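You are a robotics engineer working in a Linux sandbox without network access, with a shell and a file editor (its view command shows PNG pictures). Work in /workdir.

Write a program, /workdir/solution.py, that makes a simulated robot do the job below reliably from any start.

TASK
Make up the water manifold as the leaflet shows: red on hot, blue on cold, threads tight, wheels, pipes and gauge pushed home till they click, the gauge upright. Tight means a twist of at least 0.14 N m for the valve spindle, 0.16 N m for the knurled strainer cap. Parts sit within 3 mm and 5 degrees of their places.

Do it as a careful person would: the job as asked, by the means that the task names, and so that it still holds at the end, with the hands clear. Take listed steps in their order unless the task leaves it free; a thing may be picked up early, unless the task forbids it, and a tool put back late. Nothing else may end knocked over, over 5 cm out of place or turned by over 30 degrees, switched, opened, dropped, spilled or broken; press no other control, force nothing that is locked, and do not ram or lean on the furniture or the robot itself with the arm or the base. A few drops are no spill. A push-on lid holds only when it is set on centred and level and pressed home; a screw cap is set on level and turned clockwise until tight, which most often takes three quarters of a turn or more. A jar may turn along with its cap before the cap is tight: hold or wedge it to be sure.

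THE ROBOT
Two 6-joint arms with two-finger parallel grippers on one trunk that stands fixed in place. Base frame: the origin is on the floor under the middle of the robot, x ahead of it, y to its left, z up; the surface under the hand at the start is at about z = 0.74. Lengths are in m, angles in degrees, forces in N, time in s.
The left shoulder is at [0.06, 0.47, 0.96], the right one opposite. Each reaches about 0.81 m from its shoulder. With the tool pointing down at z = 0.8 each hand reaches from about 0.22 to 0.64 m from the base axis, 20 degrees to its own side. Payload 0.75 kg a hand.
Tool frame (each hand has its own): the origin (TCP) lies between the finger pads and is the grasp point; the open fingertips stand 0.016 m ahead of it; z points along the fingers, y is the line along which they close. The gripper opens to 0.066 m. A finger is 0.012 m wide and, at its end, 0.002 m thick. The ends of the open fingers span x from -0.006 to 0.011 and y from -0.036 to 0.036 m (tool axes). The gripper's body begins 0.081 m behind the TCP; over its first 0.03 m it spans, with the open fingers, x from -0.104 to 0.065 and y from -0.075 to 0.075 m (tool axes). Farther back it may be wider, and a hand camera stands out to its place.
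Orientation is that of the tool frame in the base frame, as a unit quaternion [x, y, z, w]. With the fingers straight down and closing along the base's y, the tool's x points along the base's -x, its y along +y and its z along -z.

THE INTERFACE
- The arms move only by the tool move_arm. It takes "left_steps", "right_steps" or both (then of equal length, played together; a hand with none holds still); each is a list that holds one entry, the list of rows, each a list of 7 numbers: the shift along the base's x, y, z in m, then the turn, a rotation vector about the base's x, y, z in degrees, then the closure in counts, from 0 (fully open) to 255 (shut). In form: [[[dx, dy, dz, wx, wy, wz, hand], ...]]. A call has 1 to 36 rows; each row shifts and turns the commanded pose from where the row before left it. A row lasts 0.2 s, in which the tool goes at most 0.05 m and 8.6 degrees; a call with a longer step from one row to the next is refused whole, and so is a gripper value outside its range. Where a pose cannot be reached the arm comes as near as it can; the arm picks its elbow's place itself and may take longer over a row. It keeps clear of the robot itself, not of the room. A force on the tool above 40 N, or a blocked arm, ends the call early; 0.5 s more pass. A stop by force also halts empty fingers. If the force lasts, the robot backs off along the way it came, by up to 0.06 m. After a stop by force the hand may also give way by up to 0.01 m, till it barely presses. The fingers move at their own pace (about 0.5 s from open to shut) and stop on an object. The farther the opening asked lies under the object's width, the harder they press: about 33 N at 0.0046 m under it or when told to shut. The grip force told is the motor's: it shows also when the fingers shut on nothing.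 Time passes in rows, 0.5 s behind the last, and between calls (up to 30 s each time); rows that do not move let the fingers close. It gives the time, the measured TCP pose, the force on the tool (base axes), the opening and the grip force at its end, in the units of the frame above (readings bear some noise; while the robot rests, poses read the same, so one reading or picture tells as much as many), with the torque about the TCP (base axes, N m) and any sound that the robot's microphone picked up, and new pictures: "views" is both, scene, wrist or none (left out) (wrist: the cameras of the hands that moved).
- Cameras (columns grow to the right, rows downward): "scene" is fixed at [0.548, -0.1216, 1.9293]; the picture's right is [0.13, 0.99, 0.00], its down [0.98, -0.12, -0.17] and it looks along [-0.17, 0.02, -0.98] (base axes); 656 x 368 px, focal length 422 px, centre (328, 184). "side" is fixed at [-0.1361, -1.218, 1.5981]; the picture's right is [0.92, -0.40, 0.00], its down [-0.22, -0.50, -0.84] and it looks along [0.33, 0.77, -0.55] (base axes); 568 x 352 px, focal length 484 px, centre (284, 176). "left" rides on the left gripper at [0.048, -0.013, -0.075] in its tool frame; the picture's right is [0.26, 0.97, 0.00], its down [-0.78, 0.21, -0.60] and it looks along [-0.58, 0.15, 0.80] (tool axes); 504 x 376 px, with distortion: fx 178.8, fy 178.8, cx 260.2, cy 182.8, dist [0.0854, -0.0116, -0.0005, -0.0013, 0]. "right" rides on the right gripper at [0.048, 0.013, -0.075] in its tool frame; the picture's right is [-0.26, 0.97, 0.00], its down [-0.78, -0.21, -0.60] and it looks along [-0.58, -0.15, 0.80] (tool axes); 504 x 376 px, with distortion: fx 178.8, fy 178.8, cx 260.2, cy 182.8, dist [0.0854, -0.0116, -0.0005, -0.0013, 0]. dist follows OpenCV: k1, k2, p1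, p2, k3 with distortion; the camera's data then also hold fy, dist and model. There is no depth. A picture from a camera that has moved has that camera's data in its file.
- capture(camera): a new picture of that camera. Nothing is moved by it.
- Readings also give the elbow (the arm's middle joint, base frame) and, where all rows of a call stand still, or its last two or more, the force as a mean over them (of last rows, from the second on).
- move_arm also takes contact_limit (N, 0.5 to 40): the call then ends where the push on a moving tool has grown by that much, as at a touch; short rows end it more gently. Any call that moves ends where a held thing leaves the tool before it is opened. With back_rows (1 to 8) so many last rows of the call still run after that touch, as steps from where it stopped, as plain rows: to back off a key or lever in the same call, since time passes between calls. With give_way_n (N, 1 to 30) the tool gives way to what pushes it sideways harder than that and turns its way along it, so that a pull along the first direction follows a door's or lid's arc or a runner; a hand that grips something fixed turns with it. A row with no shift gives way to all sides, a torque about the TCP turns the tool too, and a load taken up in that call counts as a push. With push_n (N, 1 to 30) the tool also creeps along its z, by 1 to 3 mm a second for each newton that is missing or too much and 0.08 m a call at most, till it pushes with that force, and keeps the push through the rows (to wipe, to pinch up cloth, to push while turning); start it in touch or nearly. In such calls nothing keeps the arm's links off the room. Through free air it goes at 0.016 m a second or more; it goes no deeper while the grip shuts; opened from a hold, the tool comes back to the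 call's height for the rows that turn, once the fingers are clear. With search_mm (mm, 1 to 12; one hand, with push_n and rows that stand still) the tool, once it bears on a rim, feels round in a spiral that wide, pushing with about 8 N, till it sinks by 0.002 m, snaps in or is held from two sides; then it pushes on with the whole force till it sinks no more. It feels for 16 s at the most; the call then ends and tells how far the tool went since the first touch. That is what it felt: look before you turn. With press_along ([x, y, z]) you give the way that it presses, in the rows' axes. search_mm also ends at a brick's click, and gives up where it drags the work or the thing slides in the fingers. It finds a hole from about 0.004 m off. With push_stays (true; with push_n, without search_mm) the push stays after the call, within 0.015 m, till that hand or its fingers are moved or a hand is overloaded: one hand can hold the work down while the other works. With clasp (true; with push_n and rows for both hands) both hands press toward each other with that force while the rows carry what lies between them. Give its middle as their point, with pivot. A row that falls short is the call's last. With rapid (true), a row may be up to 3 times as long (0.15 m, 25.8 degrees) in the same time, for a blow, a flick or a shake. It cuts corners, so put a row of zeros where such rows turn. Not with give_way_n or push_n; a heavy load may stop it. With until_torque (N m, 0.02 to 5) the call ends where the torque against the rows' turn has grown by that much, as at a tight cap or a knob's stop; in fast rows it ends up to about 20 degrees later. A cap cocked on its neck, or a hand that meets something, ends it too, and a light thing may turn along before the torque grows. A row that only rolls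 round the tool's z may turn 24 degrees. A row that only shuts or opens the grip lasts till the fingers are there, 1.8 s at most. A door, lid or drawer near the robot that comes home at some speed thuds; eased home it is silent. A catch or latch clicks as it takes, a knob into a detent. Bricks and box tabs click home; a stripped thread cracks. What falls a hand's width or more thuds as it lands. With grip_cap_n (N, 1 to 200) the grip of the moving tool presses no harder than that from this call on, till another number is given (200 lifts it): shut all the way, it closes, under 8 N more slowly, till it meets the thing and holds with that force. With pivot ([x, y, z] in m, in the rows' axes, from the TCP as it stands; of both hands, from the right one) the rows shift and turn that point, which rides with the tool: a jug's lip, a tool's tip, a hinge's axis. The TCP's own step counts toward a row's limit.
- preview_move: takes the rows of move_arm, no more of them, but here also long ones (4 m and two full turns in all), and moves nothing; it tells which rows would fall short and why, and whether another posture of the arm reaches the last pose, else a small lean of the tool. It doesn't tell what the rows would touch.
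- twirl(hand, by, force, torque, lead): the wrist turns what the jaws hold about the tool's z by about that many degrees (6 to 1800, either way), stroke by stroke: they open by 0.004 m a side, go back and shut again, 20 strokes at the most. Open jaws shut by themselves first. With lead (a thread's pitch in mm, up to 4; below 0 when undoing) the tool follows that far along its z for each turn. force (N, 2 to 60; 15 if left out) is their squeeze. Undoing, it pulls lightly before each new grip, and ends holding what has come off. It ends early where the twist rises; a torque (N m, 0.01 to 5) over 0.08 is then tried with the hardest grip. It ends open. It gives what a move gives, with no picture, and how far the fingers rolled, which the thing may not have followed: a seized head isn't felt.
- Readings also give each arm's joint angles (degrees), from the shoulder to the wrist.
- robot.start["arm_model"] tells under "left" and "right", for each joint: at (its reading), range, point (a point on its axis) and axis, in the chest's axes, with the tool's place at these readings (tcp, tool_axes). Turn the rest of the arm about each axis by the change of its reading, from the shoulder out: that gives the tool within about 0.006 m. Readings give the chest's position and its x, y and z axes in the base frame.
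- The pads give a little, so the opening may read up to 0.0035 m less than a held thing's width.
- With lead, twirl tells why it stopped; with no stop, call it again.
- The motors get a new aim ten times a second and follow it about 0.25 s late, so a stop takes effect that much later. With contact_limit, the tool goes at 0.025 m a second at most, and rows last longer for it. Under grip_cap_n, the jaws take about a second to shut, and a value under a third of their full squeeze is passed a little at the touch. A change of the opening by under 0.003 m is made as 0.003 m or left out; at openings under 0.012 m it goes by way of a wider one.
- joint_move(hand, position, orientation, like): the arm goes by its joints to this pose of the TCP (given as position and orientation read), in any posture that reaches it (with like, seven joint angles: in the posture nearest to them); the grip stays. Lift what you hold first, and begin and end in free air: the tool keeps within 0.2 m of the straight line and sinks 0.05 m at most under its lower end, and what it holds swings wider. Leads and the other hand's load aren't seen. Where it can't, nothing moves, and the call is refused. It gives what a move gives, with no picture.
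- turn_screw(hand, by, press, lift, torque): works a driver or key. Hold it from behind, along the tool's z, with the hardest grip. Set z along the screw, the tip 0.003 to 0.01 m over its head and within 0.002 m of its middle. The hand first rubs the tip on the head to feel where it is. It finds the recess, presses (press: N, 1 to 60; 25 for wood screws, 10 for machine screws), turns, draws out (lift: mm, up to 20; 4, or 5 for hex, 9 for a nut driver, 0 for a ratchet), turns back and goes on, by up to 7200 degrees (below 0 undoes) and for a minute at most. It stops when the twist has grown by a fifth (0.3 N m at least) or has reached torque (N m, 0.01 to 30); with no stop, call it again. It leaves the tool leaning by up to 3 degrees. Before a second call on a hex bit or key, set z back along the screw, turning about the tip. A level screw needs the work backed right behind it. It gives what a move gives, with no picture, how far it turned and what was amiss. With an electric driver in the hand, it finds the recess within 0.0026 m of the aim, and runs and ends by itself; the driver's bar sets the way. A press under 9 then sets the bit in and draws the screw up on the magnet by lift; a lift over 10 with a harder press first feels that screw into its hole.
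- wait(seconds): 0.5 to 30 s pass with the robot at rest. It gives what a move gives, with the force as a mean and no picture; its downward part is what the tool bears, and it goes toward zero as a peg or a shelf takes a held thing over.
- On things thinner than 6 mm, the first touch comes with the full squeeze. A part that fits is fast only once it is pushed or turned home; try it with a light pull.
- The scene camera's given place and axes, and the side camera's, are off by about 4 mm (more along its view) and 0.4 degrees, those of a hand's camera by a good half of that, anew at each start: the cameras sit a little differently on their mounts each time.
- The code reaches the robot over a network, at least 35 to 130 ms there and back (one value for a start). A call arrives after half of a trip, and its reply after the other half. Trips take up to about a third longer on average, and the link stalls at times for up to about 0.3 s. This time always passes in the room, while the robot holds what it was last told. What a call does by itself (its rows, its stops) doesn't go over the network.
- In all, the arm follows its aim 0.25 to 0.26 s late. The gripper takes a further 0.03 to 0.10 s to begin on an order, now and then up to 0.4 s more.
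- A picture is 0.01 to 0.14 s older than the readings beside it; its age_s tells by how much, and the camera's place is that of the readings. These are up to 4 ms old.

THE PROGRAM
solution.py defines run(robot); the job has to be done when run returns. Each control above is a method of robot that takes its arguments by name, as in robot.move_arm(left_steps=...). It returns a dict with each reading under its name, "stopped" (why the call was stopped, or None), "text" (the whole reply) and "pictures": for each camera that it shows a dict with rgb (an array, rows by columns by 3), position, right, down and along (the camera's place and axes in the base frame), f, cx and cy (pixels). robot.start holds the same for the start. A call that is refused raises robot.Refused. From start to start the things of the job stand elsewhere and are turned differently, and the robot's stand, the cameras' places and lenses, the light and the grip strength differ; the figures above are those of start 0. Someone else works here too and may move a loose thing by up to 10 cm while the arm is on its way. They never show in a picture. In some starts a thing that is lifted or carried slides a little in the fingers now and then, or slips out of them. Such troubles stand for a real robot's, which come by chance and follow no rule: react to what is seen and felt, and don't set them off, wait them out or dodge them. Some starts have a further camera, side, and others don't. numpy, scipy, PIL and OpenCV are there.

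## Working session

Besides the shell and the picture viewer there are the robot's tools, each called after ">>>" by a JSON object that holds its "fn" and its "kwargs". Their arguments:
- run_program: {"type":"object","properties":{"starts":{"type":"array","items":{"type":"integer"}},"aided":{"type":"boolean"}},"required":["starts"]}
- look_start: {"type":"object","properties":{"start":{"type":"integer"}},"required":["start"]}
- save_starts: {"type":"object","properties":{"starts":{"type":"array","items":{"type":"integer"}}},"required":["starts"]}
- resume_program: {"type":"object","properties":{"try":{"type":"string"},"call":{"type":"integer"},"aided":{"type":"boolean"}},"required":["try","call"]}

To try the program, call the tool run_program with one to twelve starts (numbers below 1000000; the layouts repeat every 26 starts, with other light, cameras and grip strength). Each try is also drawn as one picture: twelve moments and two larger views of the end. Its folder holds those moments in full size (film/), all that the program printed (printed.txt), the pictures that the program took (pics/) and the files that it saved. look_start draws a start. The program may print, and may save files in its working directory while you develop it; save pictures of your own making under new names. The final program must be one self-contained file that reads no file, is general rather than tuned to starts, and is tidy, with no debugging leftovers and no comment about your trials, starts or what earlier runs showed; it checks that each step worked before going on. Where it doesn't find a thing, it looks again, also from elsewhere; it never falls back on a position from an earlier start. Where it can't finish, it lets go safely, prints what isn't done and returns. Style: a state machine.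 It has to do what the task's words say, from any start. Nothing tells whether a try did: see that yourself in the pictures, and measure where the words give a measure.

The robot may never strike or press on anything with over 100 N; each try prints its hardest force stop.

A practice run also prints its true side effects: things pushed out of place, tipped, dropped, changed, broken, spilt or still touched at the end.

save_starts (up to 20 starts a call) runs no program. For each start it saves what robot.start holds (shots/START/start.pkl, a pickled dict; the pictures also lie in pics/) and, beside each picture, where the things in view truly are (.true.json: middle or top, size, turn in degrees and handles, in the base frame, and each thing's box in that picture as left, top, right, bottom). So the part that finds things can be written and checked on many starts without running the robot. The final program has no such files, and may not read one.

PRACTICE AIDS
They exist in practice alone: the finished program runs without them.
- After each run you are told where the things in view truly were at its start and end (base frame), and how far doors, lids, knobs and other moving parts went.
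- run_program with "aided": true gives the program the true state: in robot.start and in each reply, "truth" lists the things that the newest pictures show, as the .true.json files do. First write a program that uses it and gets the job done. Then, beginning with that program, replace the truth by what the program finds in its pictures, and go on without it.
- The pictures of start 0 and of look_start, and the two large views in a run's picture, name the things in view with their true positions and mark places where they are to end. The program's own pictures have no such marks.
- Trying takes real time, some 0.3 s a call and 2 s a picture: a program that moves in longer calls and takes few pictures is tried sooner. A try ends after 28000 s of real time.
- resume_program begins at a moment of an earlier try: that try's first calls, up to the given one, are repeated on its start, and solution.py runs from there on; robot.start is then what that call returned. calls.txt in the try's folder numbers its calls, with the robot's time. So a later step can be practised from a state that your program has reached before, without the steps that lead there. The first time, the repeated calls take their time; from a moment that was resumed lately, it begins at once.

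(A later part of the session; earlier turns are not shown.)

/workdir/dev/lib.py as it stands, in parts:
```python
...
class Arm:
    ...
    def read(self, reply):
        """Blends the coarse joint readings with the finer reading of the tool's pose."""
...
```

```bash
cd /workdir; awk '/^\[1050 /,/^\[1285 /' runs/035_start68/log.txt | cut -c1-220
```

```text
[1050 t1490 real1629 cpu108] choose gauge
  fetch blue pipe left 0.8 q[-57  48  66 -36  46  69] direct [-214. -310.   10.] tilt90 w20 skew0 lean35
[1050 t1490 real1630 cpu108] close_in blue pipe 3
  parts 1054 pi*0.76 pi0.36?
[1055 t1498 real1637 cpu109] pick blue pipe 3
  seize 1059 open 19.4 [ 0.  -0.3  1. ] err [-0.2 -0.5 -1.9] tilt 88 yaw 164
  held 1061 0.74 64 [-0.6  0.3  0.5] [0.3 0.7 0.4] err [ 1.1 -1.2 -0.8] tilt 88 yaw 163
[1061 t1503 real1642 cpu109] insert blue pipe 3
  held 1065 0.74 76 [-6.6 -1.4 -4.1] [ 0.7 -5.8  1.1] err [7.4 5.2 0.5] tilt 90 yaw -90
  locate 1065 [-0.2  0.3  0.2]
  in seat [ 7.4 -0.8 27.4] tilt 5.8
  held 1067 0.75 75 [ 0.1 -0.5  0.3] [0.2 0.4 0.4] err [7.  5.4 0.4] tilt 84 yaw -88
  locate 1067 [-0.1  0.5  0.2]
  in seat [ 0.6 -1.1 12.5] tilt 0.6
  held 1069 0.79 80 [-0.6  0.2 -0.4] [ 0.  -0.3  0.1] err [6.7 5.  0.8] tilt 84 yaw -88
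  locate 1069 [0.1 0.4 0.1]
  in seat [ 0.5 -0.2  5. ] tilt 0.0
  sink 1077 8.6 F2:77.3/-6 F2:79.5/9 F2:79.5/10 F5:79.5/7 F8:79.5/5 F11:79.9/18
  held 1078 0.80 72 [0.1 1.3 0.2] [-0.5  0.1 -0.8] err [ 7.3  5.4 -0. ] tilt 84 yaw -87
  locate 1078 [-0.   0.4  0.1]
  in seat [ 1.8 -0.1 -8.7] tilt 0.9
  sink 1083 9.5 F8:80.1/4 F11:80.4/12 F14:80.7/26 F17:80.7/20 F20:80.8/27
  held 1084 0.74 82 [-0.1  2.2  0.3] [-0.8  0.1 -1.3] err [8.5 5.8 1.4] tilt 83 yaw -86
  locate 1084 [ 0.2  0.4 -0.1]
  in seat [ 3.8 -0.6 -9.6] tilt 1.2
  held 1086 0.74 101 [-0.5 -0.2  0.2] [ 0.2 -0.5  0.3] err [8.9 5.  1.5] tilt 83 yaw -87
  locate 1086 [0.1 0.3 0.2]
  in seat [ 2.7 -0.3  4.9] tilt 1.0
  sink 1094 9.7 F2:77.7/2 F2:80.7/9 F2:80.6/10 F5:80.6/2 F8:80.8/6 F11:80.8/15
  held 1095 0.79 83 [ 0.7  1.2 -0.4] [-0.4  0.3 -0.7] err [ 7.7  5.7 -0.3] tilt 84 yaw -88
  locate 1095 [0.3 0.2 0.2]
  in seat [ 0.1  0.1 -8.8] tilt 0.7
  sink 1100 9.5 F8:80.4/6 F11:80.5/7 F14:80.4/22 F17:80.6/24 F20:81.2/28
  held 1101 0.72 81 [0.5 0.2 0.8] [-0.   0.6 -0. ] err [8.6 5.6 1.2] tilt 82 yaw -88
  locate 1101 [ 0.3  0.6 -0.2]
  in seat [ 3.1 -1.  -9.7] tilt 0.1
  held 1103 0.68 97 [ 0.4  0.3 -0.2] [-0.3  0.2 -0.5] err [7.6 4.7 0.9] tilt 82 yaw -88
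  locate 1103 [0.1 0.3 0.2]
  in seat [ 2.4 -1.4  6.2] tilt 0.9
  sink 1111 8.8 F2:75.6/-1 F2:79.3/7 F2:80.1/10 F5:80.2/2 F8:80.3/11 F11:80.4/13
  held 1112 0.68 81 [ 0.9 -0.2  1. ] [0.1 0.9 0.1] err [7.4 5.1 0.4] tilt 82 yaw -89
  locate 1112 [0.4 0.2 0.1]
  in seat [ 0.3 -0.1 -8.3] tilt 0.8
  sink 1117 8.8 F8:79.9/10 F11:80.0/20 F14:80.2/23 F17:80.3/25 F20:80.5/26
  held 1118 0.73 78 [0.5 0.4 1.1] [-0.1  0.9 -0.1] err [9.  5.3 0.6] tilt 83 yaw -88
  locate 1118 [ 0.5  0.3 -0. ]
  in seat [ 1.  -1.  -8.8] tilt 0.4
  held 1120 0.74 97 [ 0.   0.6 -0.1] [-0.1 -0.2 -0.2] err [8.1 4.7 1.5] tilt 83 yaw -88
  locate 1120 [-0.   0.4  0.3]
  in seat [ 0.6 -0.   4.5] tilt 0.6
  sink 1128 8.9 F2:78.7/4 F2:80.3/10 F2:80.3/3 F5:80.3/3 F8:80.3/9 F11:80.6/20
  held 1129 0.79 80 [0.6 0.  0.5] [-0.1  0.4 -0.2] err [8.3 5.  0.3] tilt 84 yaw -89
  locate 1129 [0.3 0.3 0.1]
  in seat [-2.4 -0.2 -8.3] tilt 0.3
  sink 1134 8.9 F8:80.3/9 F11:80.2/12 F14:80.4/17 F17:80.6/18 F20:80.8/27
  held 1135 0.76 77 [ 0.9 -0.1  1.5] [0.2 1.2 0.2] err [9.  6.  1.1] tilt 83 yaw -89
  locate 1135 [0.2 0.4 0.1]
  in seat [-1.  -0.8 -9.1] tilt 0.9
  held 1137 0.70 95 [0.5 0.3 0.4] [-0.2  0.2 -0.4] err [7.9 5.4 0.5] tilt 82 yaw -89
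  locate 1137 [0.  0.2 0.2]
  in seat [-2.   1.6  5.8] tilt 1.1
  sink 1145 9.0 F2:75.8/-2 F2:79.3/5 F2:80.3/7 F5:80.3/14 F8:80.3/10 F11:80.5/14
  held 1146 0.82 76 [0.1 0.7 0.3] [-0.1  0.4 -0.1] err [7.9 5.8 0.3] tilt 84 yaw -88
  locate 1146 [0.  0.3 0.1]
  in seat [ 0.6  1.3 -9.2] tilt 0.9
  sink 1151 9.9 F8:81.0/7 F11:80.9/8 F14:81.1/21 F17:81.4/23 F20:81.5/26
  held 1152 0.81 76 [0.6 2.4 0.6] [-0.9  0.7 -1.3] err [8.6 6.2 0.5] tilt 84 yaw -87
  locate 1152 [ 0.2  0.3 -0.1]
  in seat [ 1.2  1.4 -9.7] tilt 1.7
  held 1154 0.73 93 [ 0.  -0.6  0. ] [ 0.2 -0.2  0.4] err [8.5 5.2 1.2] tilt 84 yaw -87
  locate 1154 [0.  0.3 0.2]
  in seat [0.7 0.4 5.1] tilt 1.4
  sink 1162 9.3 F2:76.4/5 F2:79.9/5 F2:80.0/8 F5:80.2/13 F8:80.2/14 F11:80.3/16
  held 1163 0.84 76 [0.1 0.6 0.7] [-0.2  0.4 -0.3] err [9.3 5.5 0.2] tilt 84 yaw -89
  locate 1163 [0.1 0.1 0.1]
  in seat [ 0.4  1.7 -9.5] tilt 0.6
  sink 1169 15.4 F8:80.9/14 F11:80.9/19 F14:81.0/23 F17:81.1/26 F20:84.2/24 F20:86.2/25
  held 1170 0.46 86 [ 0.1  1.  -1.1] [-0.4 -1.1 -0.5] err [13.7  4.2  2.2] tilt 81 yaw -87
  locate 1170 [-0.3  0.5 -0.2]
  in seat [  8.3  -2.4 -15.3] tilt 2.3
  held 1172 0.74 64 [7.7 1.7 2.3] [-0.7  5.6 -0.9] err [8.5 5.1 0.9] tilt 81 yaw -88
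  locate 1172 [-0.3  0.3  0.2]
  in seat [ 0.2  0.3 10. ] tilt 3.8
  sink 1180 24.3 F2:79.6/0 F2:83.3/5 F2:84.5/10 F5:84.8/11 F8:84.9/12 F11:98.8/8
  held 1181 0.69 46 [ 1.4 -2.1 -0.3] [1.3 1.5 1.3] err [9.4 8.  0.9] tilt 84 yaw -93
  locate 1181 [-0.4  0.1 -0. ]
  in seat [  5.4   3.5 -23.2] tilt 1.5
  held 1183 0.65 57 [ 0.4 -1.3 -0.7] [ 0.7 -0.4  0.8] err [9.2 7.9 1.1] tilt 84 yaw -94
  locate 1183 [-0.3  0.1 -0. ]
  in seat [5.1 2.9 6.2] tilt 2.4
  sink 1191 11.0 F2:81.6/5 F2:85.5/5 F2:86.1/8 F5:86.3/12 F8:86.6/11 F11:87.1/20
  held 1192 0.76 40 [ 0.5 -0.7 -0.9] [-0.1  0.4 -0.1] err [9.5 6.9 0.8] tilt 85 yaw -91
  locate 1192 [-0.6  0.3 -0. ]
  in seat [  4.3  -1.5 -10.4] tilt 0.3
  sink 1197 10.7 F8:87.7/12 F11:87.7/18 F14:87.8/24 F17:87.8/26 F20:87.9/28
  held 1198 0.72 39 [ 0.1 -0.1 -1.7] [ 0.  -0.4  0. ] err [8.7 6.5 1.1] tilt 86 yaw -90
  locate 1198 [-0.7  0.7  0.1]
  in seat [ 3.5 -2.4 -9.7] tilt 0.8
  held 1200 0.70 53 [ 0.1 -0.7 -0.3] [ 0.2 -0.2  0.2] err [8.3 6.3 0.4] tilt 86 yaw -90
  locate 1200 [-0.2  0.1 -0. ]
  in seat [ 3.  -0.7  5.1] tilt 0.9
  sink 1208 8.9 F2:85.1/4 F2:87.8/7 F2:88.2/9 F5:88.3/13 F8:88.3/15 F11:88.4/21
  held 1209 0.73 45 [ 0.1 -1.4 -0.5] [ 0.4 -0.2  0.4] err [8.  5.9 0.7] tilt 86 yaw -89
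  locate 1209 [-0.4  0.5  0.1]
  in seat [-2.5 -0.9 -8.7] tilt 0.4
  sink 1215 12.0 F8:87.8/11 F11:88.6/13 F14:90.1/21 F14:90.7/21 F17:90.8/20 F20:91.0/27
  held 1216 0.76 26 [6.8 0.3 6.3] [0.1 6.2 0.1] err [ 9.6  5.3 -1.7] tilt 82 yaw -89
  locate 1216 [-0.5  0.5  0.2]
  in seat [ -5.1  -2.9 -11.2] tilt 5.5
  held 1218 0.80 31 [0.5 1.1 0. ] [-0.4  0.1 -0.4] err [ 9.   5.3 -1.8] tilt 83 yaw -90
  locate 1218 [-0.1  0.1 -0. ]
  in seat [-6.1 -1.4  5.9] tilt 5.5
  sink 1226 16.9 F2:85.1/2 F2:87.8/5 F2:89.9/7 F2:89.9/9 F5:90.0/12 F8:96.9/4
  held 1227 0.71 27 [ 0.3  0.3 -0.5] [0.1 0.4 0.1] err [8.9 6.5 0.4] tilt 87 yaw -91
  locate 1227 [-0.3 -0.  -0.2]
  in seat [  3.2   1.8 -16.6] tilt 0.9
[1227 t1648 real1825 cpu115] push blue pipe 3
  sink 1229 26.3 F5:0.3/6 F5:5.1/8
[1229 t1651 real1828 cpu115] let_go blue pipe 3
[1232 t1654 real1831 cpu115] inspect blue pipe 3
  locate 1237 [-0.   0.   0.1]
  seated 1237 0.26 108 [ -0.    0.  -16.4] err [ 6.9  5.2 16.9] tilt 111 yaw -84
  locate 1240 [-0.6  0.2  0.1]
  seated 1240 0.32 102 [ -0.   -0.1 -20.7] err [10.8  4.6 17. ] tilt 111 yaw -84
  locate 1243 [-0.2  0.1 -0.2]
  seated 1243 0.20 86 [ -0.2  -0.2 -20.7] err [11.2  4.6 16.3] tilt 111 yaw -84
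>> inspect: the blue pipe 3 is not in its seat
[1243 t1669 real1845 cpu116] survey blue pipe 3
  parts 1245 pi0.71? pi0.71 pi0.70 pi0.65? pi0.41? pi0.30?
[1245 t1672 real1850 cpu118] scout blue pipe 3
  parts 1248 pi*0.50? pi0.36? pi0.35?
[1248 t1678 real1856 cpu120] scout blue pipe 3
[1248 t1678 real1856 cpu120] choose blue pipe 3
  fetch blue pipe left 0.5 q[-61  47  62  16  69 -83] direct [ -94. -136.   13.] tilt90 w20 skew0 lean15
[1248 t1678 real1857 cpu120] close_in blue pipe 3
  parts 1253 pi*0.64? pi*0.50?
[1254 t1688 real1865 cpu121] pick blue pipe 3
  seize 1258 open 19.7 [-2.2 -1.4 -1. ] err [ -0.7   8.6 -14.5] tilt 111 yaw -84
  held 1260 0.71 71 [ 0.1 -2.   1. ] [ 0.2 -0.8  0.8] err [-1.4  5.4  1.2] tilt 88 yaw -88
[1260 t1693 real1871 cpu121] insert blue pipe 3
  held 1262 0.75 79 [-3.7 -0.4  5.5] [ 0.3 -0.1  1. ] err [ 3.9  5.8 -1.8] tilt 86 yaw -91
  locate 1262 [0.1 0.3 0.2]
  in seat [-3.3 -1.1 23.9] tilt 1.2
  held 1264 0.77 79 [-0.2  0.3  0.6] [-0.   0.2 -0.1] err [ 3.8  6.2 -1.3] tilt 86 yaw -90
  locate 1264 [-0.2  0.2  0.3]
  in seat [ 0.2  0.2 11.7] tilt 0.2
  held 1266 0.80 68 [-0.4 -0.2  0.2] [-0.1 -0.1 -0.2] err [ 4.7  6.  -1.9] tilt 86 yaw -90
  locate 1266 [-0.1  0.1  0.4]
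  in seat [-0.6  0.5  4.8] tilt 0.2
  sink 1273 17.7 F2:76.1/3 F2:78.2/8 F2:79.8/9 F2:83.3/9 F2:86.6/9
  held 1274 0.80 67 [0.2 1.2 0.1] [-0.1  0.  -0.5] err [ 4.1  5.4 -1.1] tilt 85 yaw -90
  locate 1274 [-0.1  0.3  0.2]
  in seat [  2.8  -0.  -17.6] tilt 0.4
[1274 t1703 real1887 cpu122] push blue pipe 3
  ! 1279 move_arm  heard: snap
  sink 1279 22.3 F5:87.9/12 F5:88.8/16 F8:89.3/19 F11:89.5/18 F14:89.9/23
[1279 t1708 real1897 cpu122] let_go blue pipe 3
[1282 t1711 real1900 cpu122] inspect blue pipe 3
  locate 1285 [-0.1  0.1  0.2]
  seated 1285 0.72 108 [  0.4  -0.1 -17. ] err [-1.6  4.8  0.1] tilt 90 yaw -90
>> blue pipe 3: done
[1285 t1715 real1903 cpu122] choose blue pipe 3
```

```bash
cd /workdir; cat src/m8_hands.py src/m2_arm.py
```

```text
# ---------------------------------------------------------------- handling

TURNING_GRIP = {SPINDLES: 16, CAPS: 18, GAUGES: 200}
TIGHT_TWIST = 0.25
FLATS, CAMMED = 23.9 * MM, 1.2 * MM


class Held:
    """A part between an arm's fingers."""

    def __init__(self, arm, kind, pose):
        self.arm, self.kind, self.width = arm, kind, arm.opening
        self.place = self.gripped = squared(arm.tool.inv() @ pose)
        self.stood, self.tumbled = pose.axis[2] > 0.9, is_tumbled(kind, pose)
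        self.seen = False
        self.troubles = 0

    @property
    def pose(self):
        return self.arm.tool @ self.place

    @property
    def gone(self):
        return self.arm.opening < 0.5 * self.width

    def tool_for(self, pose):
        return pose @ self.place.inv()


class Hands:
    """The two arms with their cameras. One works while the other stays parked."""

    def __init__(self, robot):
        self.robot = robot
        self.arms = {side: Arm(robot, side) for side in SIDES}
        self.arm = self.held = self.bench = None
        self.scene_error = Pose()

    def overhead(self):
        picture = self.robot.capture(camera='scene')['pictures']['scene']
        return View(picture, self.scene_error @ given_pose(picture))

    def look(self):
        picture = self.robot.capture(camera=self.arm.side)['pictures'][self.arm.side]
        view = self.bench.calibration.view(self.arm, picture)
        view.carried = [(self.held.kind.shape, self.held.pose)] if self.held else []
        return view

    @property
    def load(self):
        return self.held.place.apply(self.held.kind.shape.corners) if self.held else np.zeros((0, 3))

    def travel(self, side, q, opening=None):
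        if self.arm and self.arm.side != side:
            self.park()
        arm = self.arm = self.arms[side]
        if q is None:
            raise Trouble(f'a pose is out of the reach of the {side} arm')
        if opening is not None and opening < arm.opening - 1 * MM:
            arm.grip(opening)
        for station in route(side, arm.q + arm.offset, q, self.bench.terrain(), arm.opening, self.load):
            arm.swing(station - arm.offset)
        if opening is not None and opening > arm.opening + 1 * MM:
            arm.grip(opening)

    def park(self):
        if self.arm:
            self.travel(self.arm.side, parking(self.arm.side))
            self.arm = None

    def view_of(self, target, slant, used):
        """A close view of the target from a place other than the used ones, to which it is added."""
        handicaps = {side: 1.5 * (arm is not self.arm) for side, arm in self.arms.items()
                     if arm is self.arm or not self.held}
        plan = plan_view(target, slant, self.bench.terrain(), handicaps, used, self.load)
        if not plan:
            return None
        self.travel(plan.side, plan.q, None if self.held else MAX_OPENING)
        view = self.look()
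        used.append(view.pose.p)
        return view

    def rise(self, height):
        arm = self.arm
        goal = arm.tool.shifted(way_back(arm.tool) * height)
        if arm.solve(goal) is None:
            goal = forward(arm.side, arm.q + arm.offset - np.array([0, height / 0.5, 0, 0, 0, 0]))
        arm.go(goal)

    def seize(self, kind, pose, tool, width):
        """Comes down on a part and shuts the fingers on it."""
        arm = self.arm
        arm.arrive(tool, way_back(tool))
        arm.grip(0, grip_cap_n=kind.squeeze)
        if abs(arm.opening - width) > 4.5 * MM:
            raise Trouble(f'the fingers did not close on the {kind.name} as they should')
        self.held = Held(arm, kind, pose)

    def release(self):
        """Stops pressing, opens the fingers and lifts them clear."""
        arm, self.held = self.arm, None
        arm.relax()
        arm.grip(widened(arm.opening, 12 * MM))
        self.rise(0.05)

    def check_hold(self):
        """Looks how the part lies in the fingers now. Where they hide it, it is taken to lie as before."""
        held, view = self.held, self.look()
        if held.gone:
            raise Trouble(f'the {held.kind.name} has slipped out of the fingers')
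        fit = find_held(view, held.kind, held.pose, self.bench.assembly())
        held.seen = fit.score > 0.3
        if held.seen:
            pose, gripped = fit.pose, self.arm.tool @ held.gripped
            if held.stood and norm(pose.p - gripped.p) < 4.5 * MM:
                pose = steadied(pose, gripped, held.kind.shape, view.pose.p)
            held.place = self.arm.tool.inv() @ pose
        return view

    def align(self, job):
        """The job's seat, and the tool pose that puts the held part straight onto its mouth."""
        held, view = self.held, self.check_hold()
        if not held.seen:
            raise Trouble(f'the {held.kind.name} is not seen in the fingers')
        others = self.bench.assembly(job)[1:] + [(held.kind.shape, held.pose)]
        seat = self.bench.calibration.locate(view, others) @ job.seat
        return seat, held.tool_for(Pose(seat.p, shortest_turn(held.pose.axis, seat.axis) @ held.pose.R))

    def sink(self, mouth, axis, depth, least, most):
        """Presses the held part in from the tool pose at its mouth, harder only while it does not yield."""
        arm, force, clicks = self.arm, least, self.arm.clicks
        reached = (mouth.p - arm.tool.p) @ axis
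        while reached < depth and force <= most and arm.clicks == clicks:
            arm.press([mouth.shifted(-axis * (reached + 1.5 * MM))] * 2, -axis * force, self.held.place.p)
            before, reached = reached, (mouth.p - arm.tool.p) @ axis
            force += 3 * (reached - before < 1.5 * MM)
        return reached

    def offer(self, job, nudge):
        """Sets the held part lightly into its seat from just above, this far off where the picture puts it."""
        seat, mouth = self.align(job)
        across = unit(np.cross(seat.axis, np.cross(mouth.R[:, 1], seat.axis)))
        mouth = mouth.shifted(np.c_[np.cross(across, seat.axis), across] @ nudge)
        self.arm.go(mouth.shifted(seat.axis * 3 * MM), step=0.008)
        self.arm.follow([mouth.shifted(seat.axis * height * MM) for height in (2, 0, -1.5)], gain=0)
        self.sink(mouth, seat.axis, job.kind.entry + 1 * MM, 2, 11)

    def straddle(self, job, spans):
        """Sets the open fingers round a seated part, ready to turn it; gives the strokes' plan and centre."""
        collar, bench = Z * COLLAR[job.kind], self.bench
        centre = (bench.manifold @ job.pose).apply(collar)
        plan = plan_strokes(centre, job.kind.waist.width + 1.5 * MM, bench.terrain(job), spans)
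        if not plan:
            raise Trouble(f'there is no room to turn the {job.name}')
        above = stroke_tools(centre + Z * 0.04, plan.start, plan.lean, plan.roll)
        self.travel(plan.side, inverse(plan.side, above, plan.q), plan.opening)
        centre = (bench.calibration.locate(self.look(), bench.assembly()[1:]) @ job.pose).apply(collar)
        self.arm.arrive(stroke_tools(centre, plan.start, plan.lean, plan.roll), Z)
        return plan, centre

    def stroke(self, kind, plan, centre):
        """Grips and turns along the planned arc till the part resists; gives the angle and whether it did."""
        arm, angle = self.arm, 0.0
        arm.grip(0, grip_cap_n=TURNING_GRIP[kind])
        if abs(arm.opening - kind.waist.width) > 4.5 * MM:
            raise Trouble(f'the fingers did not close on the {kind.name} as they should')
        narrowest = arm.opening
        cornered = kind is SPINDLES and narrowest > FLATS + 0.5 * MM
        count = int(np.ceil(abs(plan.span) / ((16 if cornered else 31) * DEG)))
        for angles in np.linspace(0, plan.span, 4 * count + 1)[1:].reshape(count, 4):
            arm.press(list(stroke_tools(centre, plan.start - angles, plan.lean, plan.roll)), -3 * Z, pad_point())
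            angle, narrowest = angles[-1], min(narrowest, arm.opening)
            twist = -arm.torque @ arm.tool.axis / np.cos(plan.lean)
            if twist > TIGHT_TWIST or (kind is SPINDLES and arm.opening - narrowest > CAMMED):
                return angle, True
        return angle, False

    def unwind(self, plan, centre, angle):
        """Takes the open fingers back to where the arc begins."""
        angles = np.linspace(angle, 0, int(abs(angle) / (7.5 * DEG)) + 2)[1:]
        self.arm.follow(list(stroke_tools(centre, plan.start - np.r_[angles, 0], plan.lean, plan.roll)))
# ---------------------------------------------------------------- arm control

STIFFNESS = np.array([180., 185, 360, 40, 110, 30])
ROW_SHIFT = 0.048
ROW_TURN = 8.4 * DEG
MAX_ROWS = 36
BLOCKED = 7 * MM


class Trouble(Exception):
    """A step did not go as planned; the state machine decides how to go on."""


class Arm:
    """One arm. Its soft joints sag and stick, so each is aimed past its goal by what it is known to trail."""

    def __init__(self, robot, side):
        self.robot, self.side = robot, side
        self.offset = np.zeros(6)
        self.trail = np.zeros((2, 6))
        self.way = np.zeros(6)
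        self.closure = 0
        self.command = None
        self.clicks = 0
        self.read(robot.start)

    def read(self, reply):
        """Blends the coarse joint readings with the finer reading of the tool's pose."""
        side = self.side
        q = np.radians(np.delete(np.array(reply[side + '_joint angles'], float), 2)) * READING_SIGN[side]
        tool = forward(side, q)
        turn = Rotation.from_quat(reply[side + '_orientation']).as_matrix() @ tool.R.T
        weight = np.repeat([1 / (0.05 * MM), 1 / (0.04 * DEG)], 3)
        rows = np.vstack([jacobian(side, q) * weight[:, None], np.eye(6) / (0.03 * DEG)])
        miss = np.r_[np.r_[reply[side + '_position'] - tool.p, to_vector(turn)] * weight, np.zeros(6)]
        self.q = q + np.linalg.lstsq(rows, miss, rcond=None)[0]
        self.opening = reply[side + '_opening']
        self.torque = np.array(reply[side + '_ft_torque'], float)
        heard = ' '.join(line for line in reply.get('text', '').splitlines() if line.startswith('heard'))
        self.clicks += ('snap' in heard or 'click' in heard) - ('pop' in heard)
        self.reply = reply

    @property
    def tool(self):
        return forward(self.side, self.q + self.offset)

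    def solve(self, tool, near=None):
        q = inverse(self.side, tool, self.q if near is None else near)
        return None if q is None else q - self.offset

    def aim(self, q, way):
        """The command that brings the joints to q when each comes from the given side (-1 to 1)."""
        upper, fore = np.sin(q[1] + 0.2), np.sin(q[1] + q[2])
        tool, axes, _ = chain(self.side, q)
        hand = axes @ np.cross(tool.axis, -Z)
        sag = np.array([0, 1.0 * upper + 0.72 * fore + 0.08 * hand[1], 0.33 * fore + 0.19 * hand[2],
                        0.2 * hand[3], 0.25 * hand[4], 0])
        friction = np.array([0.145, 0.58 * upper + 0.83 * fore + 0.15 * hand[1], 0.41, 0.09, 0.17, 0.11])
        learned = self.trail[0] * (1 - way) / 2 + self.trail[1] * (1 + way) / 2
        return q + (friction * way - sag) * DEG + learned

    def learn(self, goal, gain):
        miss = np.clip(goal - self.q, -0.5 * DEG, 0.5 * DEG) * gain * np.abs(self.way)
        self.trail[0] += miss * np.where(self.way < 0, 1, 0.3)
        self.trail[1] += miss * np.where(self.way > 0, 1, 0.3)
        self.trail = np.clip(self.trail, -0.8 * DEG, 0.8 * DEG)

    def swing(self, q, splits=3):
        """Goes by the joints through free air, in halves if need be; this also makes the command known again."""
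        self.way = np.where(np.abs(q - self.q) > 0.5 * DEG, np.sign(q - self.q), 0)
        command = np.clip(self.aim(q, self.way), JOINT_MIN, JOINT_MAX)
        tool = forward(self.side, command)
        like = np.insert(np.degrees(command * READING_SIGN[self.side]), 2, 0)
        try:
            self.read(self.robot.joint_move(hand=self.side, position=tool.p.tolist(), like=like.tolist(),
                                            orientation=Rotation.from_matrix(tool.R).as_quat().tolist()))
        except self.robot.Refused as why:
            if not splits:
                raise Trouble(f'the {self.side} arm cannot swing there ({why})')
            self.swing((self.q + q) / 2, splits - 1)
            return self.swing(q, splits - 1)
        self.command = command
        self.check_stop()

    def check_stop(self):
        if self.reply['stopped'] or 'out of reach' in self.reply['text']:
            self.command = None
            raise Trouble(f"the {self.side} arm {self.reply['stopped'] or 'fell short'}")

    def play(self, commands, closures=None, **options):
        """Sends joint commands, one a row, as the tool steps that move_arm takes."""
        if self.command is None:
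            self.command = self.q.copy()
        closures = closures or [self.closure] * len(commands)
        rows, last = [], forward(self.side, self.command)
        for command, closure in zip(commands, closures):
            tool = forward(self.side, command)
            shift, turn = tool.p - last.p, to_vector(tool.R @ last.R.T)
            n = max(1, int(np.ceil(max(norm(shift) / ROW_SHIFT, norm(turn) / ROW_TURN))))
            rows += [(np.r_[shift, np.degrees(turn)] / n).tolist() + [int(closure)]] * n
            last = tool
        self.closure = closures[-1]
        self.command = commands[-1]
        for i in range(0, len(rows), MAX_ROWS):
            self.read(self.robot.move_arm(**{self.side + '_steps': [rows[i:i + MAX_ROWS]]}, **options))
            self.check_stop()

    def joints_along(self, path):
        qs = [self.q]
        for tool in path:
            qs.append(self.solve(tool, qs[-1]))
            if qs[-1] is None or np.abs(qs[-1] - qs[-2]).max() > 50 * DEG:
                raise Trouble(f'a pose is out of the reach of the {self.side} arm')
        return qs[1:]

    def commands_along(self, qs):
        commands, turning = [], self.q.copy()
        for q in qs:
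            moved = np.abs(q - turning) > 0.04 * DEG
            self.way = np.where(moved, np.sign(q - turning), self.way if commands else 0)
            turning = np.where(moved, q, turning)
            commands.append(self.aim(q, self.way))
        return commands

    def follow(self, path, gain=0.15, **options):
        qs = self.joints_along(path)
        self.play(self.commands_along(qs), **options)
        if norm(self.tool.p - path[-1].p) < BLOCKED:
            self.learn(qs[-1], gain)

    def line(self, goal, step=0.02, start=None):
        """Poses on the straight way to the goal; the last steps are shorter, to arrive gently."""
        start = start or self.tool
        size = max(norm(goal.p - start.p) / step, norm(to_vector(goal.R @ start.R.T)) / (7 * DEG))
        n = max(1, int(np.ceil(size)))
        ts = np.arange(1, n + 1) / n
        if size > 0.5:
            ts = np.r_[ts[:-1], 1 - 0.25 / n, 1]
        return [start.toward(goal, t) for t in ts]

    def go(self, goal, step=0.02, **options):
        self.follow(self.line(goal, step), **options)

    def press(self, path, force, point):
        """Follows the path while the point (in the tool frame) pushes with that force."""
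        qs = self.joints_along(path)
        bends = [jacobian(self.side, q + self.offset, tool.apply(point))[:3].T @ force / STIFFNESS
                 for q, tool in zip(qs, path)]
        self.play([command + bend for command, bend in zip(self.commands_along(qs), bends)])

    def arrive(self, goal, way, within=1.5 * MM):
        """Comes to the goal from a little way off in that direction, and again while it ends too far from it.

        Where it keeps ending short, something is in the way, and the goal gives way a little.
        """
        for attempt in range(7):
            self.go(goal.shifted(way * 5 * MM))
            self.go(goal, gain=0.25)
            miss = self.tool.p - goal.p
            if norm(miss) < within + attempt * 0.3 * MM:
                return
            if attempt and miss @ way > BLOCKED:
                break
            goal = goal.shifted(way * np.clip(miss @ way, 0, 0.8 * MM) * bool(attempt))
        raise Trouble(f'the {self.side} hand does not get to its goal')

    def relax(self):
        """Stays where it is and presses on nothing."""
        self.way = np.zeros(6)
        self.play([self.aim(self.q, self.way)])

    def grip(self, opening, **options):
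        closure = int(round(255 * (1 - np.clip(opening / MAX_OPENING, 0, 1))))
        self.play([self.command if self.command is not None else self.q], [closure], **options)
```

```bash
cd /workdir; cat > dev/t.py <<'E'
import re,glob
for f in sorted(glob.glob('/workdir/runs/03[1-5]*/log.txt')+glob.glob('/workdir/runs/02[6-9]*/log.txt')+glob.glob('/workdir/runs/030*/log.txt')):
    L=open(f).read().split('\n'); i=0
    while i<len(L):
        if re.match(r'\[\d+ .*\] insert .*pipe',L[i]):
            j=i+1; helds=[]; sinks=[]
            while j<len(L) and not L[j].startswith('['):
                if L[j].startswith('  held') and not sinks: helds.append(L[j])
                if L[j].startswith('  sink'): sinks.append(float(L[j].split()[2]))
                j+=1
            pk=[l for l in L[max(0,i-3):i] if l.startswith('  held')]
            lean=[re.search(r'lean(\d+)',l).group(1) for l in L[max(0,i-12):i] if l.startswith('  fetch') and 'lean' in l]
            def g(l):
                m=re.match(r'\s+held (\d+) (\S+) (\d+) \[(.*?)\] \[(.*?)\] ?(?:err \[(.*?)\] tilt (\d+) yaw (\S+))?',l)
                return '%s:%5.1f(%s)'%(m.group(1),float(m.group(5).split()[1]),m.group(7))
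            print(f.split('/')[-2],lean[-1:],' '.join(g(l) for l in pk+helds),sinks[:4])
            i=j
        else: i+=1
E
python dev/t.py
```

```text
026_start1 ['5'] 960: -0.7(90) 962: -3.1(90) 964:  0.7(87) 966:  0.1(87) [15.2]
026_start1 ['5'] 996:  0.1(89) 1000: -0.5(90) 1002: -0.2(90) 1004: -0.0(89) [15.3]
026_start1 ['0'] 1038: -0.4(90) 1040: -0.0(89) 1042: -0.8(89) 1044: -0.6(89) [15.6]
026_start1 ['0'] 1071: -1.9(90) 1073: -1.0(89) 1075:  0.0(88) 1077:  0.4(88) [17.2]
026_start3 ['0'] 1220: -2.8(90) 1224:  0.3(87) 1226:  0.2(88) 1228: -0.4(88) [16.9]
026_start3 ['30'] 1254: -6.7(93) 1258:  0.5(86) 1260:  0.4(86) 1262: -0.4(87) [3.1, 5.6, 16.9, 16.5]
026_start3 ['1'] 1327: -1.6(90) 1331: -1.3(89) 1333:  0.1(88) 1335:  0.1(88) [17.1]
026_start3 ['5'] 1366: -0.8(90) 1368: -0.9(90) 1370: -0.5(89) 1372: -0.2(88) [17.2]
029_start10 ['5'] 2149: -0.9(90) 2153: -3.5(90) 2155:  0.8(87) 2157: -0.1(87) [19.0]
029_start10 ['0'] 2185: -2.1(90) 2188: -0.4(88) 2190: -0.5(88) 2192: -0.1(87) [16.3]
029_start10 ['35'] 2223: -0.1(90) 2227: -0.7(90) 2229: -5.5(90) 2231: -0.1(84) [17.0]
029_start10 ['0'] 2297:  0.4(88) 2299: -0.6(89) 2301:  0.0(88) 2303:  0.5(88) [16.2]
029_start15 ['0'] 1025: -0.2(90) 1029:  0.3(90) 1031: -0.3(90) 1033: -0.9(90) [15.7]
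029_start15 ['11'] 1060: -0.8(90) 1064: -0.2(90) 1066:  0.0(89) 1068: -0.0(90) [-2.6, 3.0, 3.7, 3.5]
029_start15 ['0'] 1219: -0.0(90) 1221:  0.4(90) 1223: -7.3(90) 1225: -0.2(83) [1.1, 1.8, 15.3]
029_start15 ['5'] 1270: -0.4(90) 1274:  0.1(90) 1276: -0.2(90) 1278: -0.1(90) [15.0]
029_start16 ['0'] 1496: -3.7(92) 1498: -0.4(88) 1500: -0.3(88) 1502: -0.1(87) [16.4]
029_start16 ['1'] 1528: -2.0(90) 1531: -0.3(88) 1533:  0.2(88) 1535: -0.2(88) [16.9]
029_start16 ['0'] 1564: -2.3(90) 1566: -0.4(88) 1568: -0.0(87) 1570:  0.0(87) [17.0]
029_start16 ['0'] 1600: -1.9(90) 1602: -0.5(88) 1604: -0.1(88) 1606: -0.1(87) [15.5]
029_start24 ['5'] 1086: -0.4(90) 1089:  0.4(90) 1091: -0.2(90) 1093: -0.1(90) [13.7]
029_start24 ['10'] 1127: -1.0(90) 1131:  0.2(89) 1133:  0.2(89) 1135:  0.3(89) [-3.3, 14.9]
029_start24 ['0'] 1170: -0.5(90) 1173:  4.3(89) 1175: -1.1(93) 1177: -0.2(93) [15.0]
029_start24 ['15'] 1208: -0.3(90) 1212: -0.1(90) 1214:  0.1(90) 1216: -0.1(90) [12.6]
029_start25 ['10'] 1098: -0.6(90) 1100: -0.1(90) 1102:  4.0(90) 1104: -1.0(93) [14.7]
029_start25 ['5'] 1159:  0.4(85) 1163: -0.1(86) 1165:  0.1(85) 1167: -0.0(85) [17.2]
029_start25 ['0'] 1198: -1.8(90) 1200: -0.5(88) 1202: -0.2(88) 1204: -0.1(88) [15.6]
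029_start25 ['1'] 1233: -2.6(90) 1235: -0.1(88) 1237: -0.4(88) 1239:  0.0(87) [17.5]
031_start36 ['25'] 1364:  1.2(88) 1368: -1.2(90) 1370: -5.3(88) 1372:  0.6(84) [17.7]
031_start36 ['5'] 1401: -0.5(90) 1404: -0.3(90) 1406: -0.7(90) 1408: -0.4(89) [15.1]
031_start36 ['35'] 1437: -0.9(90) 1441: -0.4(89) 1443: -0.1(89) 1445: -0.1(89) [-4.5, 8.3, 17.2]
031_start36 ['0'] 1532:  1.2(88) 1536: -1.4(89) 1538:  0.4(88) 1540: -0.3(88) [15.4]
031_start41 ['5'] 1124: -0.4(90) 1128: -1.9(90) 1130: -0.7(88) 1132: -0.1(88) [15.2]
031_start41 ['10'] 1159: -0.4(90) 1161: -2.0(90) 1163: -0.6(88) 1165: -0.2(88) [17.9]
031_start41 ['5'] 1195: -0.6(90) 1199: -4.3(90) 1201:  0.4(86) 1203:  1.5(86) [3.4]
031_start41 [] 1218: -0.4(88) 1220: -0.0(88) 1222: -0.2(88) [20.1]
031_start41 ['5'] 1275:  0.1(88) 1279: -0.1(87) 1281:  0.2(87) 1283: -0.1(88) [3.5, 3.5, 19.2]
032_start27 ['5'] 727: -2.2(90) []
032_start27 ['0'] 755: -2.4(90) 759: -0.1(88) 761: -0.2(88) 763: -0.1(88) [15.5]
032_start29 ['30'] 559: -6.2(90) []
032_start29 ['0'] 589: -2.7(91) 593: -0.4(88) 595: -0.2(88) 597: -0.1(88) [17.7]
032_start30 ['26'] 906:  0.1(88) []
032_start30 ['25'] 931:  0.2(88) 935: -0.1(89) 937: -5.4(89) 939:  0.1(83) [18.3]
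032_start32 ['0'] 774: -2.3(90) []
032_start32 ['0'] 798:  0.1(90) 801: -2.2(90) 803: -0.3(88) 805: -3.4(88) [1.9, 1.3, 1.1, 1.3]
033_start33 ['0'] 711: -0.4(90) []
033_start33 ['0'] 734: -0.3(90) 738: -0.1(89) 740:  5.3(89) 742: -1.8(95) [15.0]
033_start34 ['0'] 780: -2.9(90) []
033_start34 ['0'] 807: -1.8(90) 811: -0.4(88) 813: -0.0(88) 815: -0.3(87) [17.1]
033_start35 ['0'] 790: -0.4(90) []
033_start35 ['0'] 817: -0.4(90) 821: -1.4(90) 823:  5.2(88) 825: -0.5(93) [15.3]
035_start52 ['0'] 1106: -2.2(90) 1110: -0.7(88) 1112:  0.0(87) 1114:  0.3(88) [15.9]
035_start52 ['0'] 1141: -2.0(90) 1143: -0.2(88) 1145: -0.4(88) 1147:  0.1(87) [16.7]
035_start52 ['35'] 1176:  0.1(88) 1180:  0.3(88) 1182:  0.0(89) 1184: -0.1(89) [17.5]
035_start52 ['15'] 1236:  1.7(88) 1240: -4.7(90) 1242:  0.5(85) 1244:  0.7(86) [16.3]
035_start54 ['35'] 1095: -0.6(90) 1098: -0.5(89) 1100: -5.6(89) 1102:  0.5(83) [15.8]
035_start54 ['35'] 1135: -0.2(90) 1141: -0.2(90) 1143: -5.6(89) 1145: -0.0(84) [18.5]
035_start54 ['1'] 1178: -2.2(90) 1182: -0.3(88) 1184: -0.2(87) 1186: -0.1(87) [17.4]
035_start54 ['0'] 1218: -2.0(90) 1220: -0.5(88) 1222: -0.2(87) 1224:  0.2(87) [16.5]
035_start57 ['15'] 1026: -0.4(90) 1028: -0.7(91) 1030: -7.4(90) 1032: -1.0(82) [5.3]
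035_start57 [] 1048:  5.7(79) 1050: -0.1(85) 1052: -1.3(85) [4.4, 4.1, 4.3, 4.1]
035_start57 ['35'] 1114: -0.6(90) 1119: -0.6(90) 1121: -0.3(89) 1123: -0.1(89) [16.6]
035_start57 ['0'] 1154: -1.6(90) 1158: -1.3(89) 1160:  0.1(88) 1162:  0.1(87) [15.5]
035_start57 ['5'] 1194: -0.7(90) 1196: -1.8(90) 1198: -0.2(88) 1200:  0.3(87) [15.0]
035_start68 ['35'] 1061:  0.7(88) 1065: -5.8(90) 1067:  0.4(84) 1069: -0.3(84) [8.6, 9.5, 9.7, 9.5]
035_start68 ['15'] 1260: -0.8(88) 1262: -0.1(86) 1264:  0.2(86) 1266: -0.1(86) [17.7]
035_start68 ['0'] 1297: -0.3(90) 1301: -0.1(90) 1303:  0.0(90) 1305: -0.1(90) [-2.9, 13.3]
035_start68 ['0'] 1346: -0.2(90) 1348:  0.1(90) 1350: -0.4(89) 1352: -0.1(89) [14.9]
035_start68 ['1'] 1380: -2.0(90) 1382: -0.3(88) 1384: -0.2(88) 1386:  0.1(87) [15.0]
035_start70 ['35'] 1137:  1.3(88) 1142: -0.5(90) 1144: -5.8(89) 1146:  0.5(83) [8.8, 9.3, 8.6, 9.3]
035_start70 ['35'] 1254: -0.1(90) 1260: -0.3(90) 1262: -0.0(89) 1264: -0.1(89) [14.7, 21.1]
035_start70 ['35'] 1309:  0.4(90) 1315:  0.4(90) 1317: -0.6(91) 1319:  0.0(90) [17.4]
035_start70 ['0'] 1349: -1.2(90) 1351: -1.5(89) 1353:  0.2(87) 1355:  0.0(88) [16.4]
035_start71 ['0'] 1456: -2.2(90) 1460: -0.5(88) 1462: -0.2(87) 1464:  5.4(87) [15.0]
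035_start71 ['0'] 1494: -0.2(90) 1498:  3.9(90) 1500: -0.5(94) 1502: -0.6(94) [15.0]
035_start71 ['0'] 1532: -0.7(90) 1535:  4.0(89) 1537: -0.3(94) 1539:  0.2(93) [15.0]
035_start71 ['0'] 1570: -0.1(90) 1572: -2.3(89) 1574:  0.1(87) 1576:  0.1(87) [15.6]
035_start73 ['20'] 1115:  0.0(88) 1117: -6.2(89) 1119:  5.1(83) 1121: -0.3(88) [15.6]
035_start73 ['0'] 1152: -1.3(90) 1156: -1.3(88) 1158:  0.0(87) 1160: -0.2(88) [17.1]
035_start73 ['0'] 1189: -1.9(90) 1191: -0.5(88) 1193: -0.0(88) 1195:  0.1(88) [17.4]
035_start73 ['1'] 1223: -2.0(90) 1225: -0.2(87) 1227: -0.2(88) 1229:  0.0(88) [17.3]
035_start74 ['5'] 1041: -2.1(90) 1045: -0.5(88) 1047: -0.0(88) 1049: -0.1(87) [16.8]
035_start74 ['0'] 1085: -2.1(90) 1089: -0.3(88) 1091: -0.1(87) 1093:  0.0(88) [15.9]
035_start74 ['0'] 1122: -1.9(90) 1125: -0.8(88) 1127: -0.0(87) 1129:  0.0(88) [17.1]
035_start74 ['5'] 1159: -0.2(90) 1163:  0.8(90) 1165:  0.0(90) 1167:  0.1(91) [14.4]
```

```bash
cd /workdir; sed -n 1,184p src/m4_vision.py; grep -n "^PIPE" -A8 src/m3_shape.py
```

```text
# ---------------------------------------------------------------- cameras and edge fitting

def given_pose(picture):
    axes = np.array([picture['right'], picture['down'], picture['along']], float).T
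    return Pose(picture['position'], to_matrix(to_vector(axes)))


class View:
    """A picture, the camera's pose and, for a hand camera, the hand that shows in it."""

    def __init__(self, picture, pose, tool=None, opening=None):
        self.rgb = np.asarray(picture['rgb'])
        self.image = self.rgb.astype(np.float32)
        self.pose, self.tool, self.opening = pose, tool, opening
        self.focal = np.array([picture['f'], picture.get('fy', picture['f'])], float)
        self.centre = np.array([picture['cx'], picture['cy']]) - 0.5
        self.lens = np.array(picture.get('dist', np.zeros(5)), float)
        self.fingers = finger_planes(opening) if tool else None
        self.carried = []

    def project(self, points):
        c = self.pose.local(points)
        x, y = (c[..., i] / np.maximum(c[..., 2], 1e-3) for i in (0, 1))
        k1, k2, p1, p2, _ = self.lens
        r2 = np.minimum(x * x + y * y, 4.0)
        g = 1 + k1 * r2 + k2 * r2 * r2
        bent = np.stack([x * g + 2 * p1 * x * y + p2 * (r2 + 2 * x * x),
                         y * g + p1 * (r2 + 2 * y * y) + 2 * p2 * x * y], -1)
        return bent * self.focal + self.centre

    def framed(self, points, border=4):
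        pixels, size = self.project(points), np.array(self.rgb.shape[1::-1])
        return (self.pose.local(points)[..., 2] > 0.02) & ((pixels > border) & (pixels < size - 1 - border)).all(-1)

    def shows(self, points, others=()):
        """Which points are in the picture and not behind the fingers or the other (shape, pose) pairs."""
        seen = self.framed(points)
        if self.tool and seen.any():
            seen[seen] = ~behind(self.tool.local(points[seen]), self.tool.local(self.pose.p), self.fingers, 0.8 * MM)
        for shape, pose in others:
            if seen.any():
                seen[seen] = ~behind(pose.local(points[seen]), pose.local(self.pose.p), shape.planes, -0.15 * MM)
        return seen

    def outline(self, shape, pose, others=()):
        """The shape's visible edge points and their tangents, in the shape's frame."""
        samples = shape.edges(pose.local(self.pose.p))
        samples = samples[self.shows(pose.apply(samples[:, :3]), others)]
        ray = pose.local(self.pose.p) - samples[:, :3]
        end_on = np.abs((ray * samples[:, 3:]).sum(1)) > 0.97 * np.linalg.norm(ray, axis=1)
        return samples[~end_on]

    def normals(self, samples, pose):
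        points = pose.apply(samples[:, :3])
        pixels = self.project(points)
        t = self.project(points + samples[:, 3:] @ pose.R.T * 1e-4) - pixels
        return points, pixels, t[:, ::-1] * [-1, 1] / np.maximum(np.linalg.norm(t, axis=1), 1e-9)[:, None]

    def sample(self, pixels, image=None):
        pixels = pixels.astype(np.float32)
        return cv2.remap(self.image if image is None else image, pixels[..., 0], pixels[..., 1], cv2.INTER_CUBIC,
                         borderMode=cv2.BORDER_REPLICATE)

    def lookup(self, image, points):
        """The image's values at the pixels where the points show."""
        pixels = np.clip(np.round(self.project(points)).astype(int), 0, np.array(image.shape[::-1]) - 1)
        return image[pixels[..., 1], pixels[..., 0]]

    def nearest_edges(self, pixels, normals, spread):
        """How far along its normal each pixel has the likeliest edge, and how clear that choice is."""
        reach = np.ceil(2.5 * spread + 1)
        t = np.arange(-reach - 0.5, reach + 0.6, 0.5)
        across = pixels[:, None] + t[:, None] * normals[:, None]
        along = (normals[:, ::-1] * [-0.8, 0.8])[:, None]
        profile = sum(self.sample(across + k * along) for k in (-1, 0, 1)) / 3
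        step = np.linalg.norm(profile[:, 2:] - profile[:, :-2], axis=2) / (0.35 + profile[:, 1:-1].mean(2) / 200)
        before, here, after = step[:, :-2], step[:, 1:-1], step[:, 2:]
        place = t[2:-2] + np.clip(0.25 * (before - after) / np.minimum(before - 2 * here + after, -1e-6), -1, 1)
        vote = ((here >= before) & (here > after)) * np.minimum(here, 40) ** 2 * np.exp(-0.5 * (place / spread) ** 2)
        best = np.arange(len(pixels)), vote.argmax(1)
        return place[best], vote[best] / (vote.sum(1) + 72)


def nudged(pose, x):
    return Pose(pose.p + x[:3], to_matrix(x[3:]) @ pose.R)


def difference(pose, base):
    return np.r_[pose.p - base.p, to_vector(pose.R @ base.R.T)]


class Fit:
    """A fitted pose, the share of its edges that the pictures bear out, and what they tell about it."""

    def __init__(self, pose, score=0.0, count=0, information=np.zeros((6, 6))):
        self.pose, self.score, self.count, self.information = pose, score, count, information


def fit_edges(views, shape, pose, doubt, spreads=(3, 2, 1.5, 1, 1), others=(), expected=None):
    """Moves the pose till the shape's edges lie on those in the views. doubt: covariance about the expected pose."""
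    prior, expected = np.linalg.inv(doubt), expected or pose
    for k, spread in enumerate(spreads):
        if k % 3 == 0:
            outlines = [view.outline(shape, pose, others) for view in views]
            if sum(map(len, outlines)) < 12:
                return Fit(pose)
        slopes, gaps, weights = [], [], []
        for view, samples in zip(views, outlines):
            if len(samples):
                points, pixels, normals = view.normals(samples, pose)
                gap, weight = view.nearest_edges(pixels, normals, spread)
                shift = ((view.project(points + 1e-5 * np.eye(3)[:, None]) - pixels) * normals).sum(2).T / 1e-5
                slopes.append(np.c_[shift, np.cross(points - pose.p, shift)])
                gaps.append(gap)
                weights.append(weight)
        slope, gap, weight = np.vstack(slopes), np.concatenate(gaps), np.concatenate(weights)
        x = np.zeros(6)
        for _ in range(4):
            trust = 0.5 * weight / (spread ** 2 + 2.25 * (slope @ x - gap) ** 2)
            information = slope.T @ (slope * trust[:, None])
            x = np.linalg.solve(information + prior, slope.T @ (trust * gap) - prior @ difference(pose, expected))
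        pose = nudged(pose, x)
    return Fit(pose, float(np.mean(weight * (np.abs(slope @ x - gap) < 0.9))), len(gap), information)


def doubt_of(shift, turn, axes=np.eye(3)):
    """Covariance of a pose from its spread along and about the given axes (mm, degrees)."""
    spread = np.r_[np.broadcast_to(shift, 3) * MM, np.broadcast_to(turn, 3) * DEG]
    frame = np.kron(np.eye(2), axes)
    return frame @ np.diag(spread ** 2) @ frame.T


def edge_maps(view, blur):
    """For eight directions, how much the picture changes along that direction rather than across it."""
    smooth = cv2.GaussianBlur(view.image, (0, 0), 0.8)
    gx, gy = cv2.Sobel(smooth, cv2.CV_32F, 1, 0) / 8, cv2.Sobel(smooth, cv2.CV_32F, 0, 1) / 8
    xx, xy, yy = (gx * gx).sum(2), (gx * gy).sum(2), (gy * gy).sum(2)
    size = [np.sqrt(np.maximum(c * c * xx + 2 * c * s * xy + s * s * yy, 0)) for c, s in polygon(16, 1)[:8]]
    return np.array([cv2.GaussianBlur(np.clip((size[k] - size[k - 4]) / 15, -1, 1).astype(np.float32), (0, 0), blur)
                     for k in range(8)])


def edge_scores(view, maps, samples, pose, moved):
    """How well the edge samples match the picture in each of the moved copies of their points."""
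    normals = view.normals(samples, pose)[2]
    direction = np.round(np.arctan2(normals[:, 1], normals[:, 0]) / np.pi * 8).astype(int) % 8
    pixels = np.clip(np.round(view.project(moved)).astype(int), 0, np.array(maps.shape[:0:-1]) - 1)
    return maps[direction, pixels[..., 1], pixels[..., 0]].mean(-1)


def likeliest(view, maps, shape, poses, shifts, others, bonus, count=2):
    """Of all these poses at all these shifts, the few whose edges match the view best."""
    tried = []
    for pose in poses:
        samples = view.outline(shape, pose, others)
        if len(samples) >= 12:
            moved = pose.shifted(shifts)
            scores = edge_scores(view, maps, samples, pose, moved.apply(samples[:, :3])) + bonus(moved)
            tried.append((scores.max(), moved[scores.argmax()]))
    return [pose for _, pose in sorted(tried, key=lambda t: -t[0])[:count]]


class Plan:
    """A view redrawn as seen from straight above, true to scale at one height."""

    def __init__(self, view, z, low, high, cell):
        self.view, self.cell = view, cell
        xs, ys = (np.arange(low[i], high[i], cell) for i in (0, 1))
        self.points = lattice(xs, ys, [z]).reshape(len(xs), len(ys), 3)
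        self.valid = view.framed(self.points, 1)

    def view_of(self, image):
        return np.maximum(self.view.sample(self.view.project(self.points), image), 0)

    def blobs(self, mask, least):
        """The points of each patch of the mask that covers at least that area, the largest first."""
        count, labels, stats, _ = cv2.connectedComponentsWithStats((mask & self.valid).astype(np.uint8))
        found = [self.points[labels == k] for k in range(1, count) if stats[k, 4] * self.cell ** 2 >= least]
        return sorted(found, key=len, reverse=True)


def main_direction(points):
    return np.linalg.svd(points - points.mean(0), full_matrices=False)[2][0]

152:PIPE = Shape([Solid(0, 82, 7.5, shows='foot side', tint='paint'), Solid(82, 106, 10.5, tint='steel')], 2.5)
153-
154-# A finger, slice by slice from its tip: z, from x, to x, inner face, outer face.
155-FINGER = np.array([[16, -3, 8, 0, 2.5], [8, -5, 10, 0, 5], [0, -7, 12, 0, 7], [-10, -10.5, 15, 0.5, 10],
156-                   [-20, -14, 18, 1, 13], [-30, -18, 21, 2, 17], [-40, -22, 24.5, 3, 21],
157-                   [-52, -26, 30, 3.5, 23], [-60, -25, 29, 4, 23], [-81, -19, 22, 4, 23]]) * MM
158-
159-
160-def finger_points(opening, sign):
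```

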